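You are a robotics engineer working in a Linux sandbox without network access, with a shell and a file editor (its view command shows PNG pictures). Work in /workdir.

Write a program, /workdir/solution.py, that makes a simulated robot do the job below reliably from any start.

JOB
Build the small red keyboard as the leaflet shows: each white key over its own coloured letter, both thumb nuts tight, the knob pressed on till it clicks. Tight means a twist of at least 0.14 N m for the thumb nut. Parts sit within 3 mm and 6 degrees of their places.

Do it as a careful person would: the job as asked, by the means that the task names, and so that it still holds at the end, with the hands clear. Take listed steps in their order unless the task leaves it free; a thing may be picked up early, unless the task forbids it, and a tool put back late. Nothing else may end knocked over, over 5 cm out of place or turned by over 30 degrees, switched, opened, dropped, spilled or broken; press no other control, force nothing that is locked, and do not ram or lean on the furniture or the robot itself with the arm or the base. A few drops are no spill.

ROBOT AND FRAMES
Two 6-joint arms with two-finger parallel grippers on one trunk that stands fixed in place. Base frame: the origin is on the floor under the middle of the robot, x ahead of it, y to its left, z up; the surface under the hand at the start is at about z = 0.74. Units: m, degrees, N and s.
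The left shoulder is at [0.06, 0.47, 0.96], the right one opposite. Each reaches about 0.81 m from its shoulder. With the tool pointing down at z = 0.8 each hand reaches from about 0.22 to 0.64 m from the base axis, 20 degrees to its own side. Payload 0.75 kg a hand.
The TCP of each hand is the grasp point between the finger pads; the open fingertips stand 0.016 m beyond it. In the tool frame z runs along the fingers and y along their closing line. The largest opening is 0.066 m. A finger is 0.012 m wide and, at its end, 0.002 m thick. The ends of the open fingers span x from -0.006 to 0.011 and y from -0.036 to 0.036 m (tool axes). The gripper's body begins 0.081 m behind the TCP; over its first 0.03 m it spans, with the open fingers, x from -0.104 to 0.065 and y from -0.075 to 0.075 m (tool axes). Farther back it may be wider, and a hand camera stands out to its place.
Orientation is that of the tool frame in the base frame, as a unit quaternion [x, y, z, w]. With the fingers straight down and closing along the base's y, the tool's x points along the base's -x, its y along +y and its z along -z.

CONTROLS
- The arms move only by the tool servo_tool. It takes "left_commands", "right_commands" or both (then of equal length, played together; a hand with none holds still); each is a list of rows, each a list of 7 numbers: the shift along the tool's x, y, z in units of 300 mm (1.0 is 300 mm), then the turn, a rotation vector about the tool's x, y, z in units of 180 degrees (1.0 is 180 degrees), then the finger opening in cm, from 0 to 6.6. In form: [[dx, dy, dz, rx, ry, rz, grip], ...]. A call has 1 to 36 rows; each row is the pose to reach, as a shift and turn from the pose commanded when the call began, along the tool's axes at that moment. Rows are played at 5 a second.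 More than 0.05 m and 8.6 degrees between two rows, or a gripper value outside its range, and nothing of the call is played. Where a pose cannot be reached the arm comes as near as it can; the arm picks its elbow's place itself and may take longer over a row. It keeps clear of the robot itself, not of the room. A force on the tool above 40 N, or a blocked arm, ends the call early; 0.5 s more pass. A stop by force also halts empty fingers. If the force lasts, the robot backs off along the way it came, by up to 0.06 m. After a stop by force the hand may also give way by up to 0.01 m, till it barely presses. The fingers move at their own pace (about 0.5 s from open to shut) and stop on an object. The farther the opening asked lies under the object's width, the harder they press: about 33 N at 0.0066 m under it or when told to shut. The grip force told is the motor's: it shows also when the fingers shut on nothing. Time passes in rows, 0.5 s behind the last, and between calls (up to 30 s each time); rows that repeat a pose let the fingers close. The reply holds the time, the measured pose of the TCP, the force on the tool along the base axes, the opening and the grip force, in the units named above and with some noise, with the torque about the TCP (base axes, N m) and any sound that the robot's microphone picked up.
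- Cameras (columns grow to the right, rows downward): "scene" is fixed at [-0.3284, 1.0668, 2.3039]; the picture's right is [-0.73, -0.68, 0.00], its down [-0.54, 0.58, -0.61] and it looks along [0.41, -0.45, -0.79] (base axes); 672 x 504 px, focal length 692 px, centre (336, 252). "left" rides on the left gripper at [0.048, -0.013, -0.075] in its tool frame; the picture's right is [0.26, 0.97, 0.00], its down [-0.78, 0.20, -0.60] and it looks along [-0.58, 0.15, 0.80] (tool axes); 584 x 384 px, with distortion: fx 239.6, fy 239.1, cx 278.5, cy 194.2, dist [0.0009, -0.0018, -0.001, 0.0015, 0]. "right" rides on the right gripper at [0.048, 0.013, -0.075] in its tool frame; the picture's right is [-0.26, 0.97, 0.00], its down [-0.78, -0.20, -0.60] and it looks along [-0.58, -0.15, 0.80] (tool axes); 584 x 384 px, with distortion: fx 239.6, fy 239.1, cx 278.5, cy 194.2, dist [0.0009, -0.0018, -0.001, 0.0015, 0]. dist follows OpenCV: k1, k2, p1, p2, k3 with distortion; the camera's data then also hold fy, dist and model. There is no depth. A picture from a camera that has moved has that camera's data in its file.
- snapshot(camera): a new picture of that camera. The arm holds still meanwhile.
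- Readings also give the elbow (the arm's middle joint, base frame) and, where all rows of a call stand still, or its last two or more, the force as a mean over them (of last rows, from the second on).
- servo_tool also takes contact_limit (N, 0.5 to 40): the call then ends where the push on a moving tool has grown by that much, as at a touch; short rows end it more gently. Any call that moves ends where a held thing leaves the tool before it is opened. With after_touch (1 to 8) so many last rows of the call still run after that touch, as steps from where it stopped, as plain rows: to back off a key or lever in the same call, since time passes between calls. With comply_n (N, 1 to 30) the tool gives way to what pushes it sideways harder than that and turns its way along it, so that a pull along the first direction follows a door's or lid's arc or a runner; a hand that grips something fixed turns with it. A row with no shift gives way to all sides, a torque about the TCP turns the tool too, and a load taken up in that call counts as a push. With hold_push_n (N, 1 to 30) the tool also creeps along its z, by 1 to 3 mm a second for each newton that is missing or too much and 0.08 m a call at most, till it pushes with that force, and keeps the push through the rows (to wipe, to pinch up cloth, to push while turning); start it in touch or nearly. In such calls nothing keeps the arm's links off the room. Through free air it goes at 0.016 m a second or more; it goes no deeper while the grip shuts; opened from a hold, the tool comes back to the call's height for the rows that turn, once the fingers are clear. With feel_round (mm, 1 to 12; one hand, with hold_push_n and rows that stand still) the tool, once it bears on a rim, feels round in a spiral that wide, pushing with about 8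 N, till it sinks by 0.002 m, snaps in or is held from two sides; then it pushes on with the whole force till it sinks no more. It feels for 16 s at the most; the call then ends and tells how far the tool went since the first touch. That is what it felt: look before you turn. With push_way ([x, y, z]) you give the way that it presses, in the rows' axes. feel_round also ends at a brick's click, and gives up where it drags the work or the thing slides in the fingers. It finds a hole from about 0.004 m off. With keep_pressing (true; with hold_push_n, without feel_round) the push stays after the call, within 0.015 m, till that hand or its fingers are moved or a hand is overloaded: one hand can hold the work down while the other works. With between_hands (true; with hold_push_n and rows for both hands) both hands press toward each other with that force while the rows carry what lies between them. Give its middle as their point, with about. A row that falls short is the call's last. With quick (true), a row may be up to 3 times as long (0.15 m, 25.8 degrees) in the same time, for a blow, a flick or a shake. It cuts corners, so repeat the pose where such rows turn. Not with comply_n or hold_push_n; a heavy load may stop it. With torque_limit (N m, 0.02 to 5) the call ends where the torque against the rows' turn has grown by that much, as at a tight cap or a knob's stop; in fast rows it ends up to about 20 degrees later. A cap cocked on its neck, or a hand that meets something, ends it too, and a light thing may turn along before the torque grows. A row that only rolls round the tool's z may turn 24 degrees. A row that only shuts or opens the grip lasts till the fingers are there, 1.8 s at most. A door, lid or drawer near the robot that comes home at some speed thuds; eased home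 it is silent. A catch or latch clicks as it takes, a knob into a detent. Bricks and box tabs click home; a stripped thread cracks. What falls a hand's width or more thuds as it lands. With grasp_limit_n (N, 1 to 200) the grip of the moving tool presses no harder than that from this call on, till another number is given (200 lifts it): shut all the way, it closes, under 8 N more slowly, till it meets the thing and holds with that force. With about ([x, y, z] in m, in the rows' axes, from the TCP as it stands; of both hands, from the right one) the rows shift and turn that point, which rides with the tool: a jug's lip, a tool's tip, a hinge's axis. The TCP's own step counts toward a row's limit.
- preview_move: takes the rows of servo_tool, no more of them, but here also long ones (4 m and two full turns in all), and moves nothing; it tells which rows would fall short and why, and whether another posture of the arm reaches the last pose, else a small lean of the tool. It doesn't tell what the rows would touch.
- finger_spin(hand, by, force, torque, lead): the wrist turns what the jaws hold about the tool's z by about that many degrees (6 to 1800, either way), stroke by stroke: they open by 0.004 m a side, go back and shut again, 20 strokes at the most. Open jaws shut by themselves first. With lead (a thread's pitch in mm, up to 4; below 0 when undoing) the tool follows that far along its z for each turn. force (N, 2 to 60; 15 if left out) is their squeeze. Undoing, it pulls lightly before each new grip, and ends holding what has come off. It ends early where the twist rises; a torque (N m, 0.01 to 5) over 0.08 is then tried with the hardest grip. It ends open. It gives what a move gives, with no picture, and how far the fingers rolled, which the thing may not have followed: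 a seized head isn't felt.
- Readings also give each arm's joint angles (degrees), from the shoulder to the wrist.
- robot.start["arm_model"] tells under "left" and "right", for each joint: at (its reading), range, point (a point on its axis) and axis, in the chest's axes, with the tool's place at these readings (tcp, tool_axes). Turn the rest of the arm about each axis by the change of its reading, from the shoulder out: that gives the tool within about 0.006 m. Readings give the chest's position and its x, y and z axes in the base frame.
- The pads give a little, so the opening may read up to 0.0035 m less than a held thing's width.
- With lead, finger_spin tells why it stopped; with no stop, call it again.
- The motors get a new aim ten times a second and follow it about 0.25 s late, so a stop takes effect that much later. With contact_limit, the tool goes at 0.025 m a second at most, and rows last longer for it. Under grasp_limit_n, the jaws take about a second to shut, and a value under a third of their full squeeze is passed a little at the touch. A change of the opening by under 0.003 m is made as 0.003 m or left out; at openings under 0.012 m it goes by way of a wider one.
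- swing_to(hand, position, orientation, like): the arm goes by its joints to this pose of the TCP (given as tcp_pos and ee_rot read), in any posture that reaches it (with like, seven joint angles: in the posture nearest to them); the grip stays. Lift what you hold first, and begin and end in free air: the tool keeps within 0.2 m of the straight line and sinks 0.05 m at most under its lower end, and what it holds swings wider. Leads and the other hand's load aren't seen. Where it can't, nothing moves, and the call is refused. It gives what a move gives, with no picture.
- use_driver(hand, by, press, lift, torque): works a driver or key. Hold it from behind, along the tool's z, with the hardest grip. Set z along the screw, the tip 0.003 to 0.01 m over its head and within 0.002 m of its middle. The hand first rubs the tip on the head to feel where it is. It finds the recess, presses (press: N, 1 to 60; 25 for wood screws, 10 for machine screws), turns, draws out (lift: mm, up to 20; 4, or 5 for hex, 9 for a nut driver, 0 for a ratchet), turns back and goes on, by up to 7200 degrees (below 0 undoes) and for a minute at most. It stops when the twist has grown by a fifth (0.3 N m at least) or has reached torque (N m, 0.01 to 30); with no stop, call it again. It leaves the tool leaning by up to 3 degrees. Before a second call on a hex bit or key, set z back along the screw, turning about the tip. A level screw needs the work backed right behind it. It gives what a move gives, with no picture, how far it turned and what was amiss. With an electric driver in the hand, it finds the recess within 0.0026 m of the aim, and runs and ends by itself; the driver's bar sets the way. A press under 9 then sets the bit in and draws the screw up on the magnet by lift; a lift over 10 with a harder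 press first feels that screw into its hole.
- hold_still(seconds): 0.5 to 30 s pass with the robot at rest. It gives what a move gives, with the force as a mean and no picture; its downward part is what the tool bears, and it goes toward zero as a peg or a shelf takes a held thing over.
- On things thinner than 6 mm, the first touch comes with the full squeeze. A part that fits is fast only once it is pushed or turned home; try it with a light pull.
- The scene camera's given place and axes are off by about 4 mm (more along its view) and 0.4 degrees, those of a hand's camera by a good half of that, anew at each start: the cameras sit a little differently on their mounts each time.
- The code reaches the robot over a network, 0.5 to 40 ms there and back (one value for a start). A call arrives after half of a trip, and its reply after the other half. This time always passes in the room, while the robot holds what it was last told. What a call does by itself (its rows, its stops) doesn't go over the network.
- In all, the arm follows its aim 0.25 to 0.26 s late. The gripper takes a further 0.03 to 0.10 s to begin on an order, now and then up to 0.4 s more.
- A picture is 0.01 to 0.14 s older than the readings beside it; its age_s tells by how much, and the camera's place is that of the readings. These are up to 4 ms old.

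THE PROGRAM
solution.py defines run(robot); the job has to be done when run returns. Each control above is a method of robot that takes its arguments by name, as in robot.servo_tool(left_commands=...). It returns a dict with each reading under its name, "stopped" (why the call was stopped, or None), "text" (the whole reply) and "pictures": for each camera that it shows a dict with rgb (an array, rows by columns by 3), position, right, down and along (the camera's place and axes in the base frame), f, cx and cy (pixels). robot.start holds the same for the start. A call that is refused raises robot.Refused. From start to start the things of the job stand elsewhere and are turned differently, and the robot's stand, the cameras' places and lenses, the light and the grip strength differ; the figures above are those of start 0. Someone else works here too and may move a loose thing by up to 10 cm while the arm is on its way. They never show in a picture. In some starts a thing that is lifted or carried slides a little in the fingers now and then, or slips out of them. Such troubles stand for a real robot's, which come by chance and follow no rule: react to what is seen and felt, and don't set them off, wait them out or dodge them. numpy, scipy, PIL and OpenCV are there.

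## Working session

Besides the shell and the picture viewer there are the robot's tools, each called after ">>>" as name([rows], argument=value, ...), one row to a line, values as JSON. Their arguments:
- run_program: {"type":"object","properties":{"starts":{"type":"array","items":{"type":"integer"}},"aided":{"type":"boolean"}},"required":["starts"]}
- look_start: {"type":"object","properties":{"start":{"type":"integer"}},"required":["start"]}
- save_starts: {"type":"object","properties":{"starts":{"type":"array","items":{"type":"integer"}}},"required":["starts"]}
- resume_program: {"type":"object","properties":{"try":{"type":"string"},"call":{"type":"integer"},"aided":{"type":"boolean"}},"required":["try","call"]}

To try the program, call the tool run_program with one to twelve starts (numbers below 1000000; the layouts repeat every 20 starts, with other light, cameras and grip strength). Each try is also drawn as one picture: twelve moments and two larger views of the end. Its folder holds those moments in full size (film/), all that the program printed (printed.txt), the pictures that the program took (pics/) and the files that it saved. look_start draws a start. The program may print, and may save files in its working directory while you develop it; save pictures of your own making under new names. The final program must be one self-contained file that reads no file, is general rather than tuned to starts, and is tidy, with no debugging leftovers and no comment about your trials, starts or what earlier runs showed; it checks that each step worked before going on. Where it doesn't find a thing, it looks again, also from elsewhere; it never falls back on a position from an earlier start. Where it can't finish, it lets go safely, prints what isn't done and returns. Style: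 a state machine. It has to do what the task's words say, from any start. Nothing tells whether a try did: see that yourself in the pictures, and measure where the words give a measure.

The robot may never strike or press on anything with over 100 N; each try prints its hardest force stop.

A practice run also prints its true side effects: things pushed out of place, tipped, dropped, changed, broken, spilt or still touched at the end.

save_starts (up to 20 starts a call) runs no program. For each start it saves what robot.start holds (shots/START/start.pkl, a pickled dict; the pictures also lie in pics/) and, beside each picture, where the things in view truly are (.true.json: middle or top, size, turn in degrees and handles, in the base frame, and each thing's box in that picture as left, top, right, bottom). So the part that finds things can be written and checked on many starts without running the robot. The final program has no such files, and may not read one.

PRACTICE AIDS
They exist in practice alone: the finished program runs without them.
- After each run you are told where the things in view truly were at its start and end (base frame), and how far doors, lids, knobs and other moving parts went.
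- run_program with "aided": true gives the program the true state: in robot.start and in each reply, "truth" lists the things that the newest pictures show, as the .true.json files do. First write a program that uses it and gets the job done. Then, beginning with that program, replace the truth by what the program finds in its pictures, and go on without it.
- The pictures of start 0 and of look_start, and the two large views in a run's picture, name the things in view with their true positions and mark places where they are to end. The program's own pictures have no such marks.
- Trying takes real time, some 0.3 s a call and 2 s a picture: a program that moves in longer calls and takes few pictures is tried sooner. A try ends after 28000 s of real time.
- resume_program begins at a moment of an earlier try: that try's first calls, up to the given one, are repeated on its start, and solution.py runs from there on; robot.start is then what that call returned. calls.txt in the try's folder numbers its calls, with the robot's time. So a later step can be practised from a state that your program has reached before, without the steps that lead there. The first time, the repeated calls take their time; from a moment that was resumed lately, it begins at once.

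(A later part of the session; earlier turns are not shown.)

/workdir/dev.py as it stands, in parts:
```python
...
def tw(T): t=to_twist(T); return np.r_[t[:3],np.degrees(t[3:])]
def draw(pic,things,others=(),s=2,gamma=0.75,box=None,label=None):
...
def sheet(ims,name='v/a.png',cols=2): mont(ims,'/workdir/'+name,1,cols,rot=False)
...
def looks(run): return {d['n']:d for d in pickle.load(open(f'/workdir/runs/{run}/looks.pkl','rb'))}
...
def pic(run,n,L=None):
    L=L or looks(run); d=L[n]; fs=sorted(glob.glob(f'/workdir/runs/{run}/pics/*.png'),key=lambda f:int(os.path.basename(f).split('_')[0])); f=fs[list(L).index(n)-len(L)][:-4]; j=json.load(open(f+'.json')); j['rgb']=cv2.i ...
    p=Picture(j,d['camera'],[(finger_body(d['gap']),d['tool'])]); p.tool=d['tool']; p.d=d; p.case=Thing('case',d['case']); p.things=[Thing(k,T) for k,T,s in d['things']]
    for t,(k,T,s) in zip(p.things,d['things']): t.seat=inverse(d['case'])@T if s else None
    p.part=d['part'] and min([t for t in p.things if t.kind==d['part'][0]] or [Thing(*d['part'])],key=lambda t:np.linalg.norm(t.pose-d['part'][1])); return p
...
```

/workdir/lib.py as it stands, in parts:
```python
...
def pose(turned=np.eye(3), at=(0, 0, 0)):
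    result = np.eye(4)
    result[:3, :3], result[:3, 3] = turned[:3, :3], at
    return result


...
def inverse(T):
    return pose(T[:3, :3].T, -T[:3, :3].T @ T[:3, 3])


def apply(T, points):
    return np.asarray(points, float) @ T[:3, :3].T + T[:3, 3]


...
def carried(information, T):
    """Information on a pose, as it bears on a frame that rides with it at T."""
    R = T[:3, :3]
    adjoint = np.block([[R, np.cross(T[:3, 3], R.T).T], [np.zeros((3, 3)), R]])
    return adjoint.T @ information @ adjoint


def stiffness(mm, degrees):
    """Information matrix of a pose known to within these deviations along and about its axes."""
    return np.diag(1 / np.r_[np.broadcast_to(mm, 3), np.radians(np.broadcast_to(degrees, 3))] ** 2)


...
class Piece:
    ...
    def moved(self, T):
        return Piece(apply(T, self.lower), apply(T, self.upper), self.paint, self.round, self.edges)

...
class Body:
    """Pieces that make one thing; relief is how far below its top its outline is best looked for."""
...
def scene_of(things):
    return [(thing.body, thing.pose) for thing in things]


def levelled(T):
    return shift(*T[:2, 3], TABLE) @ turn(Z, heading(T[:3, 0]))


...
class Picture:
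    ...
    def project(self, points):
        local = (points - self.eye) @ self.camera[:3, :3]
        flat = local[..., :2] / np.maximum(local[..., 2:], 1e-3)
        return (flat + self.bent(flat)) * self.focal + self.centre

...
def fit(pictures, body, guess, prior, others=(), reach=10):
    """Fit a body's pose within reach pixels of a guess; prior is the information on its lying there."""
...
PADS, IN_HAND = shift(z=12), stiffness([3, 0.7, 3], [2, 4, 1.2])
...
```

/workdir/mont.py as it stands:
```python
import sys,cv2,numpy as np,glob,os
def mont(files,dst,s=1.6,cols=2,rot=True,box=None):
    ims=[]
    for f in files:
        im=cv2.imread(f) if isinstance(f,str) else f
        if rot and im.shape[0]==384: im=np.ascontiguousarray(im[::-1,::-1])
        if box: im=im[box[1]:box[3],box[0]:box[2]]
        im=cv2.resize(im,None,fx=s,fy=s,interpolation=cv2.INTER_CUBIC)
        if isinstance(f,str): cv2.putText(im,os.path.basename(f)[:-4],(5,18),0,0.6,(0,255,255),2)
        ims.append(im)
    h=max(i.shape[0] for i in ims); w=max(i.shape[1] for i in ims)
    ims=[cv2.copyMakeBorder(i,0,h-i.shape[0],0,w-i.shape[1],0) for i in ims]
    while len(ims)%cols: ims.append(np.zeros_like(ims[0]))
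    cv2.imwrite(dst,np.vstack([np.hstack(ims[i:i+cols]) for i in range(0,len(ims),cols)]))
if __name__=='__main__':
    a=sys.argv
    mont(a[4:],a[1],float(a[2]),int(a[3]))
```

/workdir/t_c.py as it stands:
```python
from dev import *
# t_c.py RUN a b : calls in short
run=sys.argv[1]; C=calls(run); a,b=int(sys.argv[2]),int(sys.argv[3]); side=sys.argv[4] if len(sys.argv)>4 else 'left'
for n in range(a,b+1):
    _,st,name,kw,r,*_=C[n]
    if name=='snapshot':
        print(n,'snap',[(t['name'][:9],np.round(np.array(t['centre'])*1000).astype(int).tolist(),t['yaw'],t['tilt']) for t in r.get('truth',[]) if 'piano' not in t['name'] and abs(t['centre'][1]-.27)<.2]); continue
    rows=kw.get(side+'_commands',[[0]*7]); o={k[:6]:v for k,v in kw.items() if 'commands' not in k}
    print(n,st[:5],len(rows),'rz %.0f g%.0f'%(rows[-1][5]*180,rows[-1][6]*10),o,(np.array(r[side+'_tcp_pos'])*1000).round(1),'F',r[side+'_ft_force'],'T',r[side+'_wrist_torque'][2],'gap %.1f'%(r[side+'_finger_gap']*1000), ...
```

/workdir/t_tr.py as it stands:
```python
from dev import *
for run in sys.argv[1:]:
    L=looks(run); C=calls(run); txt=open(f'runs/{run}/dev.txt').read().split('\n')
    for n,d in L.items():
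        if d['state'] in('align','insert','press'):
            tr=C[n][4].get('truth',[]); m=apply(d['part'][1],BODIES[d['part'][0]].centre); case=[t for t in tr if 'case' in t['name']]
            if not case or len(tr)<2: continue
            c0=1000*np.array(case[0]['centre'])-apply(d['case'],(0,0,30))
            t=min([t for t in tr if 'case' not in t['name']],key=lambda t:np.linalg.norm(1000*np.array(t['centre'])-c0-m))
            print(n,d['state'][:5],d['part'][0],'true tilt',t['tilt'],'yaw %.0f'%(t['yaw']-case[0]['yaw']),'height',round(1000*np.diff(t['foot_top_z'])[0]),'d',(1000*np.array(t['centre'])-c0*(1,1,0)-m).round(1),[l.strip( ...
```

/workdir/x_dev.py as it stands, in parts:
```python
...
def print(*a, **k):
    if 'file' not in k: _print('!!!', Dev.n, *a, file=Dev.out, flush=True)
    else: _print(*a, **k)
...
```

```bash
cd /workdir && export OMP_NUM_THREADS=1 OPENBLAS_NUM_THREADS=1; for s in 0 1 2 3 4 5 6 7; do echo "== $s"; python t_tr.py 026_start$s | cut -c1-260 | head -8; done; grep -n "SCREW\|RUN_DOWN\|TIGHTEN" runs/026_start*/dev.txt | head -30
```

```text
== 0
114 align rail true tilt 1 yaw 179 height 17 d [0.6 0.7 0.5] ['see_load 0.75/136 [ 0.5 -1.6 -1.1 -1.6 -1.4 -0.5]']
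122 inser rail true tilt 1 yaw 180 height 17 d [ 0.4  3.3 -0.2] ['see_load 0.80/143 [ 0.   3.5 -1.8  0.3 -0.3  0.1]']
179 align nut true tilt 1 yaw 198 height 13 d [-0.5  1.  -0.8] ['see_load 0.81/33 [-0.   0.6 -0.   1.1  0.1  0. ]']
279 align nut true tilt 6 yaw -66 height 16 d [-2.8 -7.4 -5.1] ['see_load 0.80/31 [-0.   0.4 -4.2  5.1  0.2  0. ]']
378 align nut true tilt 0 yaw 249 height 13 d [ -0.   -0.2 -26.6] ['see_load 0.78/34 [-0.1  1.  -0.2  1.   0.4  0. ]']
383 align nut true tilt 4 yaw -67 height 15 d [ 9.2 16.9 -0.5] []
388 align nut true tilt 0 yaw 249 height 13 d [ -0.3   0.4 -24.1] ['see_load 0.74/35 [0.1 0.4 0.  0.4 0.  0. ]']
452 align nut true tilt 0 yaw 194 height 13 d [ -1.5  -0.2 -25.7] ['see_load 0.79/28 [ -0.2  -1.   -2.  -13.6  -0.1   0. ]']
== 1
118 align rail true tilt 1 yaw 180 height 17 d [-0.6 -0.7  0.9] ['see_load 0.77/146 [-0.   0.2  0.7 -0.2 -1.4 -0.2]']
127 inser rail true tilt 2 yaw 180 height 15 d [-1.  -0.2  0.7] ['see_load 0.81/139 [ 0.5  1.4 -1.3 -1.2 -0.6 -0.4]']
132 align rail true tilt 3 yaw 180 height 22 d [-1.2 -2.3  1.7] ['see_load 0.79/144 [-0.1 -0.4  0.1  0.2 -0.   0. ]']
138 inser rail true tilt 1 yaw 180 height 15 d [-0.9 -1.8  4.5] ['see_load 0.81/146 [-0.4 -0.1  4.2  0.7  0.5  0.2]']
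171 align rail true tilt 1 yaw 179 height 17 d [-1.4 -0.5  0.8] ['see_load 0.80/141 [ 0.3  0.6 -0.3 -0.6 -2.1 -0.9]']
181 inser rail true tilt 1 yaw 180 height 15 d [-0.8 -1.1  3.9] ['see_load 0.80/145 [-0.4  0.8  3.8  0.9  0.5  0.5]']
186 align rail true tilt 2 yaw 180 height 16 d [-0.5 -2.4  0.1] ['see_load 0.79/147 [ 0.   0.4 -0.1 -0.3 -0.  -0.1]']
196 inser rail true tilt 4 yaw 180 height 16 d [-0.6 -2.4  7.1] ['see_load 0.80/149 [ 0.2  1.9  7.6  0.7 -0.   0.1]']
== 2
114 align rail true tilt 2 yaw 0 height 22 d [0.6 1.7 4.8] ['see_load 0.84/152 [ 0.1  0.5  4.1  1.8 -0.6  0.4]']
120 inser rail true tilt 1 yaw 0 height 15 d [ 0.8  1.7 -0.3] ['see_load 0.83/147 [-0.  -0.6 -0.2  0.  -0.  -0.1]']
144 align nut true tilt 3 yaw 12 height 14 d [-1.   1.2 -4.2] ['see_load 0.83/32 [ 0.1  0.6 -3.6 -1.9  0.3  0. ]']
295 align nut true tilt 0 yaw -14 height 13 d [  8.7  -1.9 -27. ] ['see_load 0.80/35 [0.1 0.3 0.6 1.2 0.5 0. ]']
299 align nut true tilt 0 yaw 0 height 14 d [  80.8   12.7 -129.2] []
304 align nut true tilt 0 yaw -14 height 13 d [ -0.8   0.3 -24.9] ['see_load 0.74/35 [-0.1  0.1 -0.   0.3  0.4  0. ]']
== 3
137 align rail true tilt 0 yaw 180 height 16 d [-0.1 -0.3  0.2] ['see_load 0.78/151 [ 0.4  1.1 -0.7 -0.6 -1.2 -0.6]']
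144 inser rail true tilt 1 yaw 180 height 16 d [-0.4 -2.   1.3] ['see_load 0.81/145 [ 0.   0.   0.1 -0.   0.2  0.1]']
174 align nut true tilt 17 yaw 144 height 22 d [ 2.8 -2.6  2.4] ['see_load 0.64/38 [-0.6 -2.1  2.2  1.7 -0.1  0.1]', 'see_load 0.43/33 [ 0.9 -2.4  0.7 -1.5  0.4 -0.6]', 'see_load 0.39/34 [ 0.2  3.7 -2.6  2.8 -0.3  0.1]', 'see_load 0.42/33 [-0.  -2.9 -1.   0.7 
178 align nut true tilt 2 yaw 150 height 14 d [ 2.1 -0.2 -1.4] ['see_load 0.70/35 [-0.   0.2 -0.6  0.8 -0.   0. ]']
211 align nut true tilt 16 yaw 106 height 22 d [1.7 0.8 1.1] ['see_load 0.74/37 [-0.7  1.8  0.5  5.7  4.   0. ]']
366 align nut true tilt 0 yaw 86 height 13 d [ -5.1   2.3 -27. ] ['see_load 0.81/34 [-0.3  0.3  0.   1.3  0.2 -0. ]']
371 align nut true tilt 0 yaw 180 height 14 d [  78.8    6.9 -138.4] []
376 align nut true tilt 0 yaw 86 height 13 d [  2.3  -0.4 -24.1] ['see_load 0.76/34 [ 0.1 -0.3  0.4 -0.1 -0.1  0. ]']
== 4
118 align rail true tilt 1 yaw 180 height 16 d [ 0.7 -0.   1.8] ['see_load 0.78/150 [-0.2 -0.3  1.   0.1 -0.9  0.1]']
125 inser rail true tilt 2 yaw 180 height 16 d [1.  0.9 0.3] ['see_load 0.82/147 [ 0.3  1.7 -0.5 -0.9 -0.2 -0.3]']
149 align nut true tilt 1 yaw 40 height 14 d [ 1.4 -1.6 -0.3] ['see_load 0.82/35 [ 0.4 -0.8 -0.4  0.6  0.2 -0. ]']
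235 align nut true tilt 180 yaw 82 height 13 d [ 38.1 -28.2 -41.7] ['see_load 0.82/35 [0.3 0.4 0.2 0.6 0.8 0. ]']
344 align nut true tilt 173 yaw 82 height 16 d [ 34.7 -28.6 -22.6] ['see_load 0.79/32 [ 0.4  2.8 -3.9  6.8  0.2 -0. ]']
== 5
131 align rail true tilt 1 yaw -1 height 17 d [ 0.1 -0.7  1.6] ['see_load 0.77/110 [-0.4 -0.4 -0.8  0.2 -0.6 -0.2]']
144 inser rail true tilt 0 yaw 0 height 14 d [0.4 1.4 1.5] ['see_load 0.82/102 [ 0.1 -1.   0.1 -0.3 -0.5 -0. ]']
174 align rail true tilt 0 yaw -1 height 15 d [0.8 1.7 2.2] ['see_load 0.74/149 [-0.4  0.8  0.1 -0.2 -0.1 -0.1]']
182 inser rail true tilt 0 yaw 0 height 14 d [0.3 1.3 2.3] ['see_load 0.82/143 [ 0.   1.3  0.1 -0.3 -0.2 -0.1]']
== 6
118 align rail true tilt 1 yaw 180 height 16 d [ 0.6 -0.3  0.3] ['see_load 0.79/145 [-0.3 -0.6  0.5  0.3 -1.2  0. ]']
126 inser rail true tilt 2 yaw 180 height 15 d [ 1.   0.7 -0.5] ['see_load 0.80/132 [ 0.1 -1.  -0.2  0.2 -0.1  0.1]']
150 align nut true tilt 0 yaw 3 height 20 d [-24.1  73.1 -66.1] ['see_load 0.83/35 [0.4 0.  0.7 0.3 0.1 0. ]']
276 align nut true tilt 0 yaw 206 height 13 d [-6.  -6.  -1.4] ['see_load 0.78/35 [ 0.4  1.  -0.2  0.6  0.1  0. ]']
281 align nut true tilt 5 yaw 96 height 15 d [-4.2 -7.5 -1.4] []
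286 align nut true tilt 0 yaw 207 height 14 d [-1.5  0.5 -1.1] ['see_load 0.73/35 [ 0.4 -0.9  1.  -1.4 -0.8 -0. ]']
329 align nut true tilt 90 yaw 124 height 23 d [ 10.8  20.4 -73.3] ['see_load 0.79/31 [ 0.6  1.6 -6.1  3.7 -0.  -0. ]']
== 7
117 align rail true tilt 1 yaw 180 height 19 d [-0.2 -1.  -0.5] ['see_load 0.80/140 [-0.7  0.9  0.4 -0.7 -1.6 -0.1]']
127 inser rail true tilt 5 yaw 180 height 16 d [ 0.3 -1.8 10.1] ['see_load 0.79/144 [ 0.2  3.7 12.2  1.1 -0.1 -0.2]']
132 align rail true tilt 6 yaw 180 height 19 d [ 0.2 -5.3 -1.8] ['see_load 0.77/145 [-0.   0.8  0.3 -0.3 -0.2 -0.1]']
138 inser rail true tilt 6 yaw 180 height 16 d [ 0.9 -5.5  0.8] ['see_load 0.75/135 [0.  0.2 3.2 0.5 0.1 0.1]']
runs/026_start0/dev.txt:51:185 SCREW
runs/026_start0/dev.txt:53:191 RUN_DOWN
runs/026_start0/dev.txt:67:253 TIGHTEN
runs/026_start0/dev.txt:125:393 SCREW
runs/026_start0/dev.txt:128:398 RUN_DOWN
runs/026_start0/dev.txt:136:413 TIGHTEN
runs/026_start0/dev.txt:143:424 RUN_DOWN
runs/026_start2/dev.txt:40:146 SCREW
runs/026_start2/dev.txt:42:152 RUN_DOWN
runs/026_start2/dev.txt:56:214 RUN_DOWN
runs/026_start2/dev.txt:108:307 SCREW
runs/026_start2/dev.txt:111:312 RUN_DOWN
runs/026_start2/dev.txt:119:332 TIGHTEN
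runs/026_start3/dev.txt:124:214 SCREW
runs/026_start3/dev.txt:126:220 RUN_DOWN
runs/026_start3/dev.txt:140:280 RUN_DOWN
runs/026_start3/dev.txt:146:298 RUN_DOWN
runs/026_start3/dev.txt:188:380 SCREW
runs/026_start3/dev.txt:191:385 RUN_DOWN
runs/026_start3/dev.txt:197:398 RUN_DOWN
runs/026_start4/dev.txt:40:152 SCREW
runs/026_start4/dev.txt:42:158 RUN_DOWN
runs/026_start4/dev.txt:89:239 SCREW
runs/026_start4/dev.txt:91:245 RUN_DOWN
runs/026_start4/dev.txt:105:307 RUN_DOWN
runs/026_start6/dev.txt:40:152 SCREW
runs/026_start6/dev.txt:42:158 RUN_DOWN
runs/026_start6/dev.txt:56:217 RUN_DOWN
runs/026_start6/dev.txt:95:290 SCREW
runs/026_start6/dev.txt:97:296 RUN_DOWN
```

```bash
cd /workdir && export OMP_NUM_THREADS=1 OPENBLAS_NUM_THREADS=1; cat sh.py t_n.py; sed -n 70,120p dev.py; sed -n 30,48p runs/026_start4/dev.txt | cut -c1-200; python t_c.py 026_start4 147 160
```

```text
from dev import *
# sh.py RUN [raw] n n n : pictures with the believed things
run=sys.argv[1]; L=looks(run); raw='raw' in sys.argv; ns=[int(a) for a in sys.argv[2:] if a.isdigit()]; ims=[]
for n in ns:
    p=pic(run,n,L); ims.append(draw(p,[] if raw else scene_of(p.things+[p.case]),s=1.6 if len(ns)<=4 else 1.1,gamma=.65,label='%d %s'%(n,p.d['state'])))
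sheet(ims,cols=2 if len(ns)<=4 else 3)
from dev import *
def crop2(p,T,body,sc,label,r=60,s=3,raw=False):
    c=p.size-p.project(apply(T,body.centre)); c=np.clip(c,r,p.size-r); return draw(p,[] if raw else [(body,T)],sc,s=s,gamma=.6,box=(c[0]-r,c[1]-r,c[0]+r,c[1]+r),label=label)
if __name__=='__main__':
  ims=[]
  for s,n in ((2,144),(4,149),(0,179),(6,150),(3,174),(3,153),(4,162),(4,165),(0,195),(0,198)):
    run=f'026_start{s}'; L=looks(run)
    if n not in L: n=min(L,key=lambda k:abs(k-n))
    p=pic(run,n,L); th=p.part; sc=scene_of(t for t in p.things+[p.case] if t is not th)
    ims.append(crop2(p,th.pose,th.body,sc,'%d:%d'%(s,n),r=60,s=3.2))
    tr=calls(run)[n][4]['truth']; print(s,n,[(t['name'][:9],t['centre'],t['tilt'],t['foot_top_z']) for t in tr if 'nut' in t['name'] or 'case' in t['name']],th.middle,p.case.middle)
  sheet(ims,cols=5)
    P=[picture_of(log,d) for d in D if d['tag']=='survey']
    for p,d in zip(P,D): p.side=d['side']
    return log,B,P
def bgr(c,gamma=.75): return ((np.clip(c[...,::-1],0,255)/255)**gamma*255).astype('u1')
def _set(s, d): s.__dict__.update(d); s.rgb = d['rgb'].astype('f4')
Picture.__setstate__=_set
def state(run,k=-1): return pickle.load(open(sorted(glob.glob(f'/workdir/runs/{run}/state_*.pkl'),key=lambda f:int(f.split('_')[-1][:-4]))[k],'rb'))
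def looks(run): return {d['n']:d for d in pickle.load(open(f'/workdir/runs/{run}/looks.pkl','rb'))}
def calls(run): return {c[0]:c for c in pickle.load(open(f'/workdir/runs/{run}/calls.pkl','rb'))}
def pic(run,n,L=None):
    L=L or looks(run); d=L[n]; fs=sorted(glob.glob(f'/workdir/runs/{run}/pics/*.png'),key=lambda f:int(os.path.basename(f).split('_')[0])); f=fs[list(L).index(n)-len(L)][:-4]; j=json.load(open(f+'.json')); j['rgb']=cv2.imread(f+'.png')[...,::-1]
    p=Picture(j,d['camera'],[(finger_body(d['gap']),d['tool'])]); p.tool=d['tool']; p.d=d; p.case=Thing('case',d['case']); p.things=[Thing(k,T) for k,T,s in d['things']]
    for t,(k,T,s) in zip(p.things,d['things']): t.seat=inverse(d['case'])@T if s else None
    p.part=d['part'] and min([t for t in p.things if t.kind==d['part'][0]] or [Thing(*d['part'])],key=lambda t:np.linalg.norm(t.pose-d['part'][1])); return p
def raw_pic(run,n,L):
    fs=sorted(glob.glob(f'/workdir/runs/{run}/pics/*.png'),key=lambda f:int(os.path.basename(f).split('_')[0])); f=fs[list(L).index(n)-len(L)][:-4]; j=json.load(open(f+'.json')); j['rgb']=cv2.imread(f+'.png')[...,::-1]; return j
def fake_bench(start):
    r=Rb(); r.start=pickle.load(open(f'/workdir/shots/{start}/start.pkl','rb')); return Bench(r),r
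    [134] seen 0.78/36 [ 0.3 -0.7  0.2 -0.1 -0.2 -0.3]
    plan nut [376.8  -9.  753.3] tilt 0 left cost 0.1 tips [0. 0. 4.] pitch 0 open 36 
134 PICK
    [138] hover 0.76/38 [ 0.2 -0.2  0.2  0.1 -0.1 -0. ]
    settle 2 calls 0.28
    gap 21.2 at [ 1.9  0.2  1.  -0.1  0.3  0.2]
143 ALIGN
    [149] see_load 0.82/35 [ 0.4 -0.8 -0.4  0.6  0.2 -0. ]
    [149] follow_case 0.75/458 [-0.1  0.   0.2 -0.1 -0.   0.1]
    settle 3 calls 0.45
152 SCREW
    stroke (285.0, 8, 12, 0.08) turned 285 False tips [ 3.   0.1 10.5]
158 RUN_DOWN
    [165] round_nut 0.32/87 [-2.7  1.3 -0.4  0.1 -0.7  0. ]
!!! 165 run_down: the nut is not on its stud
165 RECOVER
166 CHOOSE left thumb nut
    plan nut [473.1 346.2 801.8] tilt 0 left cost 0.0 tips [0. 0. 4.] pitch 0 open 36 
166 INSPECT
147 align 3 rz 1 g0 {} [477.7 341.8 835.9] F [1.9, 0.7, 2.7] T -0.04 gap 21.2 33.3 j5 124.8  
148 align 1 rz 0 g0 {'second': 0.5} [477.5 341.8 835.7] F [1.6, 0.1, 2.3] T -0.06 gap 21.2 32.9 j5 124.8  
149 snap [('small key', [445, 234, 770], -86.0, 0), ('key rail', [482, 237, 783], 94.0, 0), ('thumb nut', [477, 343, 823], -46.0, 1)]
150 align 9 rz -0 g0 {} [474.  342.1 821.6] F [1.0, -1.1, 2.9] T 0.07 gap 21.2 33.5 j5 125.0  
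151 align 9 rz -0 g0 {} [474.8 341.4 822. ] F [2.5, -0.2, 3.5] T 0.04 gap 21.2 32.9 j5 124.6  
152 align 9 rz 0 g0 {} [475.1 342.1 821.3] F [1.9, -1.2, 3.1] T 0.04 gap 21.2 33.0 j5 124.5  
153 screw 9 rz 0 g0 {} [477.  341.8 818.4] F [0.5, -1.6, 10.4] T -0.02 gap 21.2 33.3 j5 124.5  
154 screw 3 rz 0 g0 {'grasp_': 12} [477.  341.8 818.3] F [-3.1, 0.0, 9.4] T 0.03 gap 21.6 14.3 j5 124.5  
155 screw 19 rz 142 g0 {'torque': 0.08} [474.  338.7 816.3] F [-4.2, -0.6, 7.6] T 0.08 gap 21.6 13.0 j5 -17.6  
156 screw 19 rz 142 g0 {'torque': 0.08} [475.1 340.8 816. ] F [-3.5, 0.3, 4.8] T 0.1 gap 21.6 12.5 j5 -160.5  
157 screw 2 rz 0 g0 {} [475.4 340.7 816. ] F [7.0, -1.5, 1.9] T -0.01 gap 21.6 12.9 j5 -160.5  
158 screw 3 rz 0 g33 {} [475.5 340.8 816.1] F [-3.6, 0.8, 0.5] T 0.04 gap 32.8 0.0 j5 -160.5  
159 run_d 6 rz -105 g33 {} [475.6 340.4 816.2] F [0.4, 0.7, -1.0] T -0.06 gap 32.8 0.2 j5 -55.2  
160 run_d 1 rz 0 g0 {'second': 0.5} [475.6 340.5 816.3] F [-0.9, 0.4, -1.0] T -0.04 gap 32.8 0.1 j5 -55.2  
```

```bash
cd /workdir && export OMP_NUM_THREADS=1 OPENBLAS_NUM_THREADS=1; cat > t_n2.py <<'E'
from t_n import *
ims=[]
for a in sys.argv[1:]:
    run,n=a.split(':'); n=int(n); L=looks(run)
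    if n not in L: n=min(L,key=lambda k:abs(k-n))
    p=pic(run,n,L); th=p.part; sc=scene_of(p.things+[p.case]); r=80
    c=p.size-p.project(th.middle); c=np.clip(c,r,p.size-r)
    ims.append(draw(p,sc,s=3,gamma=.6,box=(c[0]-r,c[1]-r,c[0]+r,c[1]+r),label=a[4:]))
sheet(ims,cols=3)
E
python t_n2.py 026_start4:149 026_start4:161 026_start4:165 026_start2:144 026_start0:179 026_start0:195
```

```text
(no output)
```

View /workdir/v/a.png

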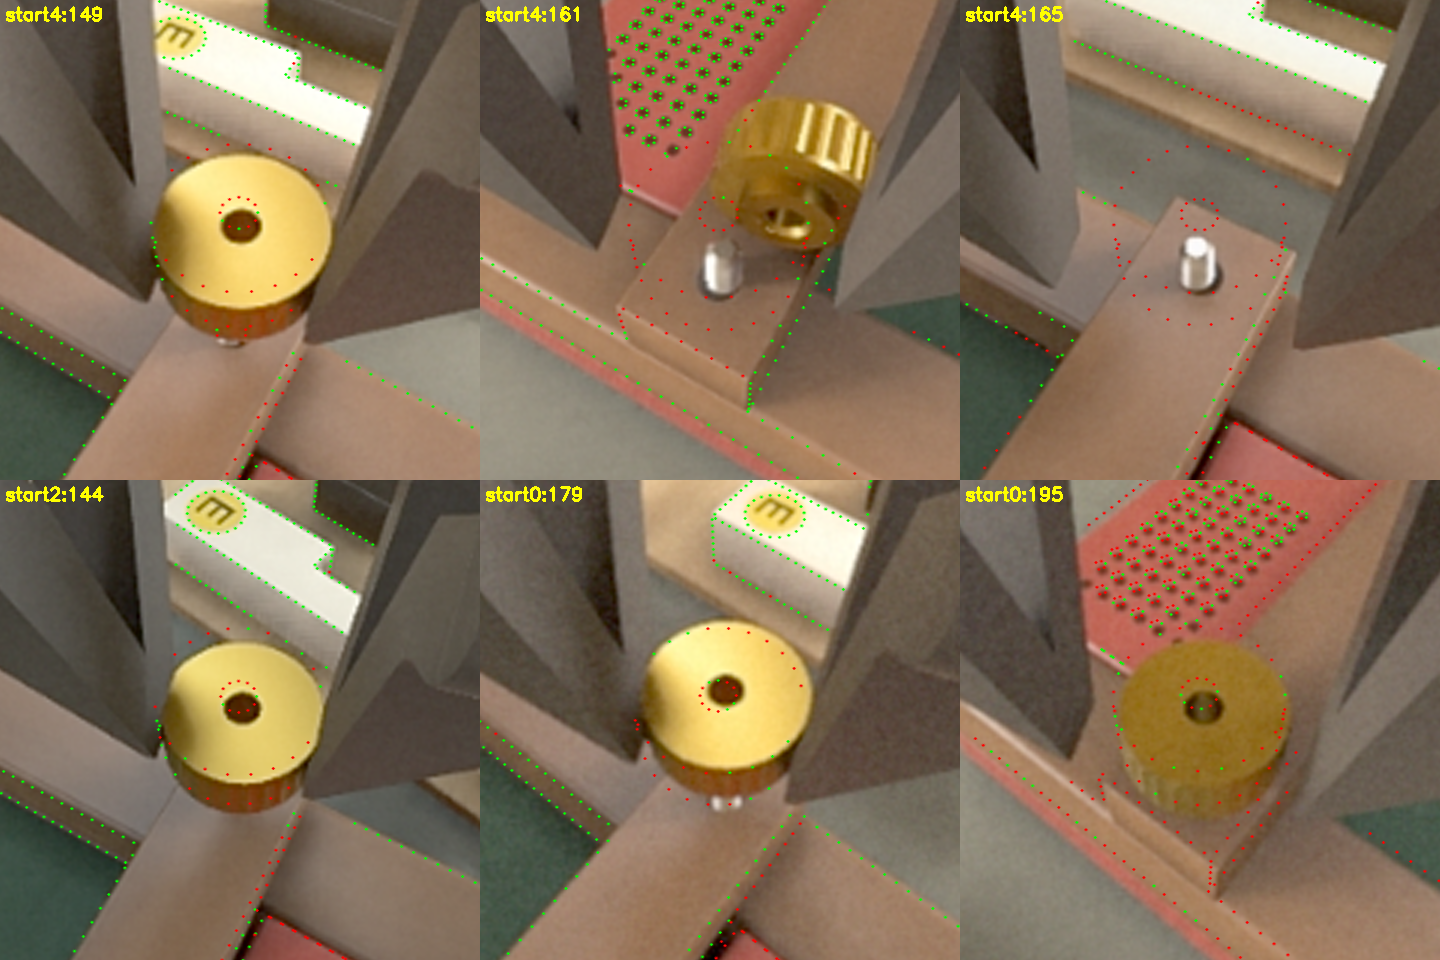

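```bash
cd /workdir && export OMP_NUM_THREADS=1 OPENBLAS_NUM_THREADS=1; cat > t_sd.py <<'E'
from t_n import *
ims=[]
for a in sys.argv[1:]:
    run,n=a.split(':'); n=int(n); run='026_start'+run; L=looks(run)
    p=pic(run,n,L); th=p.part
    held=inverse(p.tool)@th.pose; in_pads=inverse(PADS)@held
    f=fit([p],th.body,th.pose,carried(IN_HAND,in_pads),scene_of(t for t in p.things+[p.case] if t is not th),20); th.pose=f.pose
    f2=fit([p],th.body,th.pose,stiffness(5,10),scene_of(t for t in p.things+[p.case] if t is not th),6)
    print(a,'nut in tool',apply(inverse(p.tool),f.pose[:3,3]),'free',apply(inverse(p.tool),f2.pose[:3,3]),'sd',np.sqrt(np.diag(np.linalg.inv(f.information+carried(IN_HAND,in_pads))))*[1,1,1,57,57,57])
    built=[pc.moved(t.seat) for t in p.things if t.seat is not None for pc in t.body.pieces]; loose=scene_of(t for t in p.things if t.seat is None)
    stud=np.array([-108,36.5,59])
    for name,body,pr in (('level',Body(p.case.body.pieces+built),stiffness([2,2,1],[.05,.05,.7])),('tilt',Body(p.case.body.pieces+built),stiffness([2,2,1],[.5,.5,.7]))):
        g=fit([p],body,levelled(p.case.pose),pr,loose,8)
        print('   ',name,'%.2f/%d'%(g.score,g.extent),tw(inverse(p.case.pose)@g.pose),'stud',apply(inverse(p.case.pose)@g.pose,stud)-stud,'in tool',apply(inverse(p.tool)@g.pose,stud))
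    c=p.size-p.project(th.middle); r=80; c=np.clip(c,r,p.size-r)
    ims.append(draw(p,[(th.body,f.pose),(body,g.pose)],s=3,gamma=.6,box=(c[0]-r,c[1]-r,c[0]+r,c[1]+r),label=a))
sheet(ims,cols=3)
E
python t_sd.py 4:149 2:144 0:179 6:150 3:178 0:388
```

```text
4:149 nut in tool [-1.19 -0.4  19.45] free [-1.1  -0.38 19.24] sd [0.28 0.4  0.57 1.3  1.29 1.19]
    level 0.75/458 [-0.07  0.01 -0.03 -0.12 -0.03  0.14] stud [-0.19 -0.14 -0.16] in tool [-3.1   1.87 36.73]
    tilt 0.75/457 [-0.06 -0.12 -0.28 -0.4  -0.16  0.15] stud [-0.32  0.   -0.83] in tool [-3.19  1.71 37.4 ]
2:144 nut in tool [ 0.18 -0.1  23.59] free [ 0.15 -0.07 23.71] sd [0.3  0.46 0.69 1.42 1.36 1.19]
    level 0.76/453 [ 0.03  0.11  0.2  -0.1  -0.03  0.1 ] stud [-0.07  0.01  0.07] in tool [-2.16  1.58 39.32]
    tilt 0.76/454 [ 0.04  0.02 -0.   -0.33 -0.17  0.12] stud [-0.21  0.14 -0.54] in tool [-2.27  1.44 39.93]
0:179 nut in tool [-1.05  0.12 19.38] free [-1.08  0.16 19.39] sd [0.29 0.43 0.63 1.38 1.35 1.19]
    level 0.75/454 [-0.1   0.47  0.75  0.05  0.   -0.02] stud [-0.09  0.46  0.78] in tool [-0.42  0.19 32.77]
    tilt 0.75/454 [-0.07  0.5   0.87  0.12 -0.05 -0.03] stud [-0.11  0.44  0.85] in tool [-0.44  0.2  32.7 ]
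6:150 nut in tool [ 1.43 -0.37 19.47] free [ 1.54 -0.44 19.25] sd [0.28 0.36 0.55 1.26 1.27 1.19]
    level 0.74/406 [-0.23  0.54  0.5  -0.11 -0.04  0.11] stud [-0.34  0.44  0.36] in tool [-0.36 -1.01 35.57]
    tilt 0.74/403 [-0.19  0.35  0.17 -0.4  -0.22  0.12] stud [-0.48  0.54 -0.5 ] in tool [-0.46 -1.16 36.43]
3:178 nut in tool [-0.6   0.2  16.75] free [-0.61  0.16 16.73] sd [0.31 0.26 0.57 1.48 1.5  1.28]
    level 0.78/560 [-0.1  -0.26 -0.13 -0.08  0.01  0.02] stud [-0.1  -0.21 -0.16] in tool [-5.43  0.83 32.44]
    tilt 0.78/558 [-0.06 -0.35 -0.38 -0.24  0.06 -0.01] stud [ 0.01 -0.09 -0.41] in tool [-5.37  0.76 32.73]
0:388 nut in tool [-2.01  0.13 19.38] free [-2.13  0.25 19.47] sd [0.3  0.48 0.66 1.42 1.35 1.19]
    level 0.76/475 [-0.23  0.21  0.64 -0.12 -0.03 -0.  ] stud [-0.26  0.34  0.5 ] in tool [-1.82  0.54 34.56]
    tilt 0.76/476 [-0.24  0.08  0.35 -0.36 -0.07  0.01] stud [-0.33  0.42 -0.02] in tool [-1.85  0.45 35.08]
```

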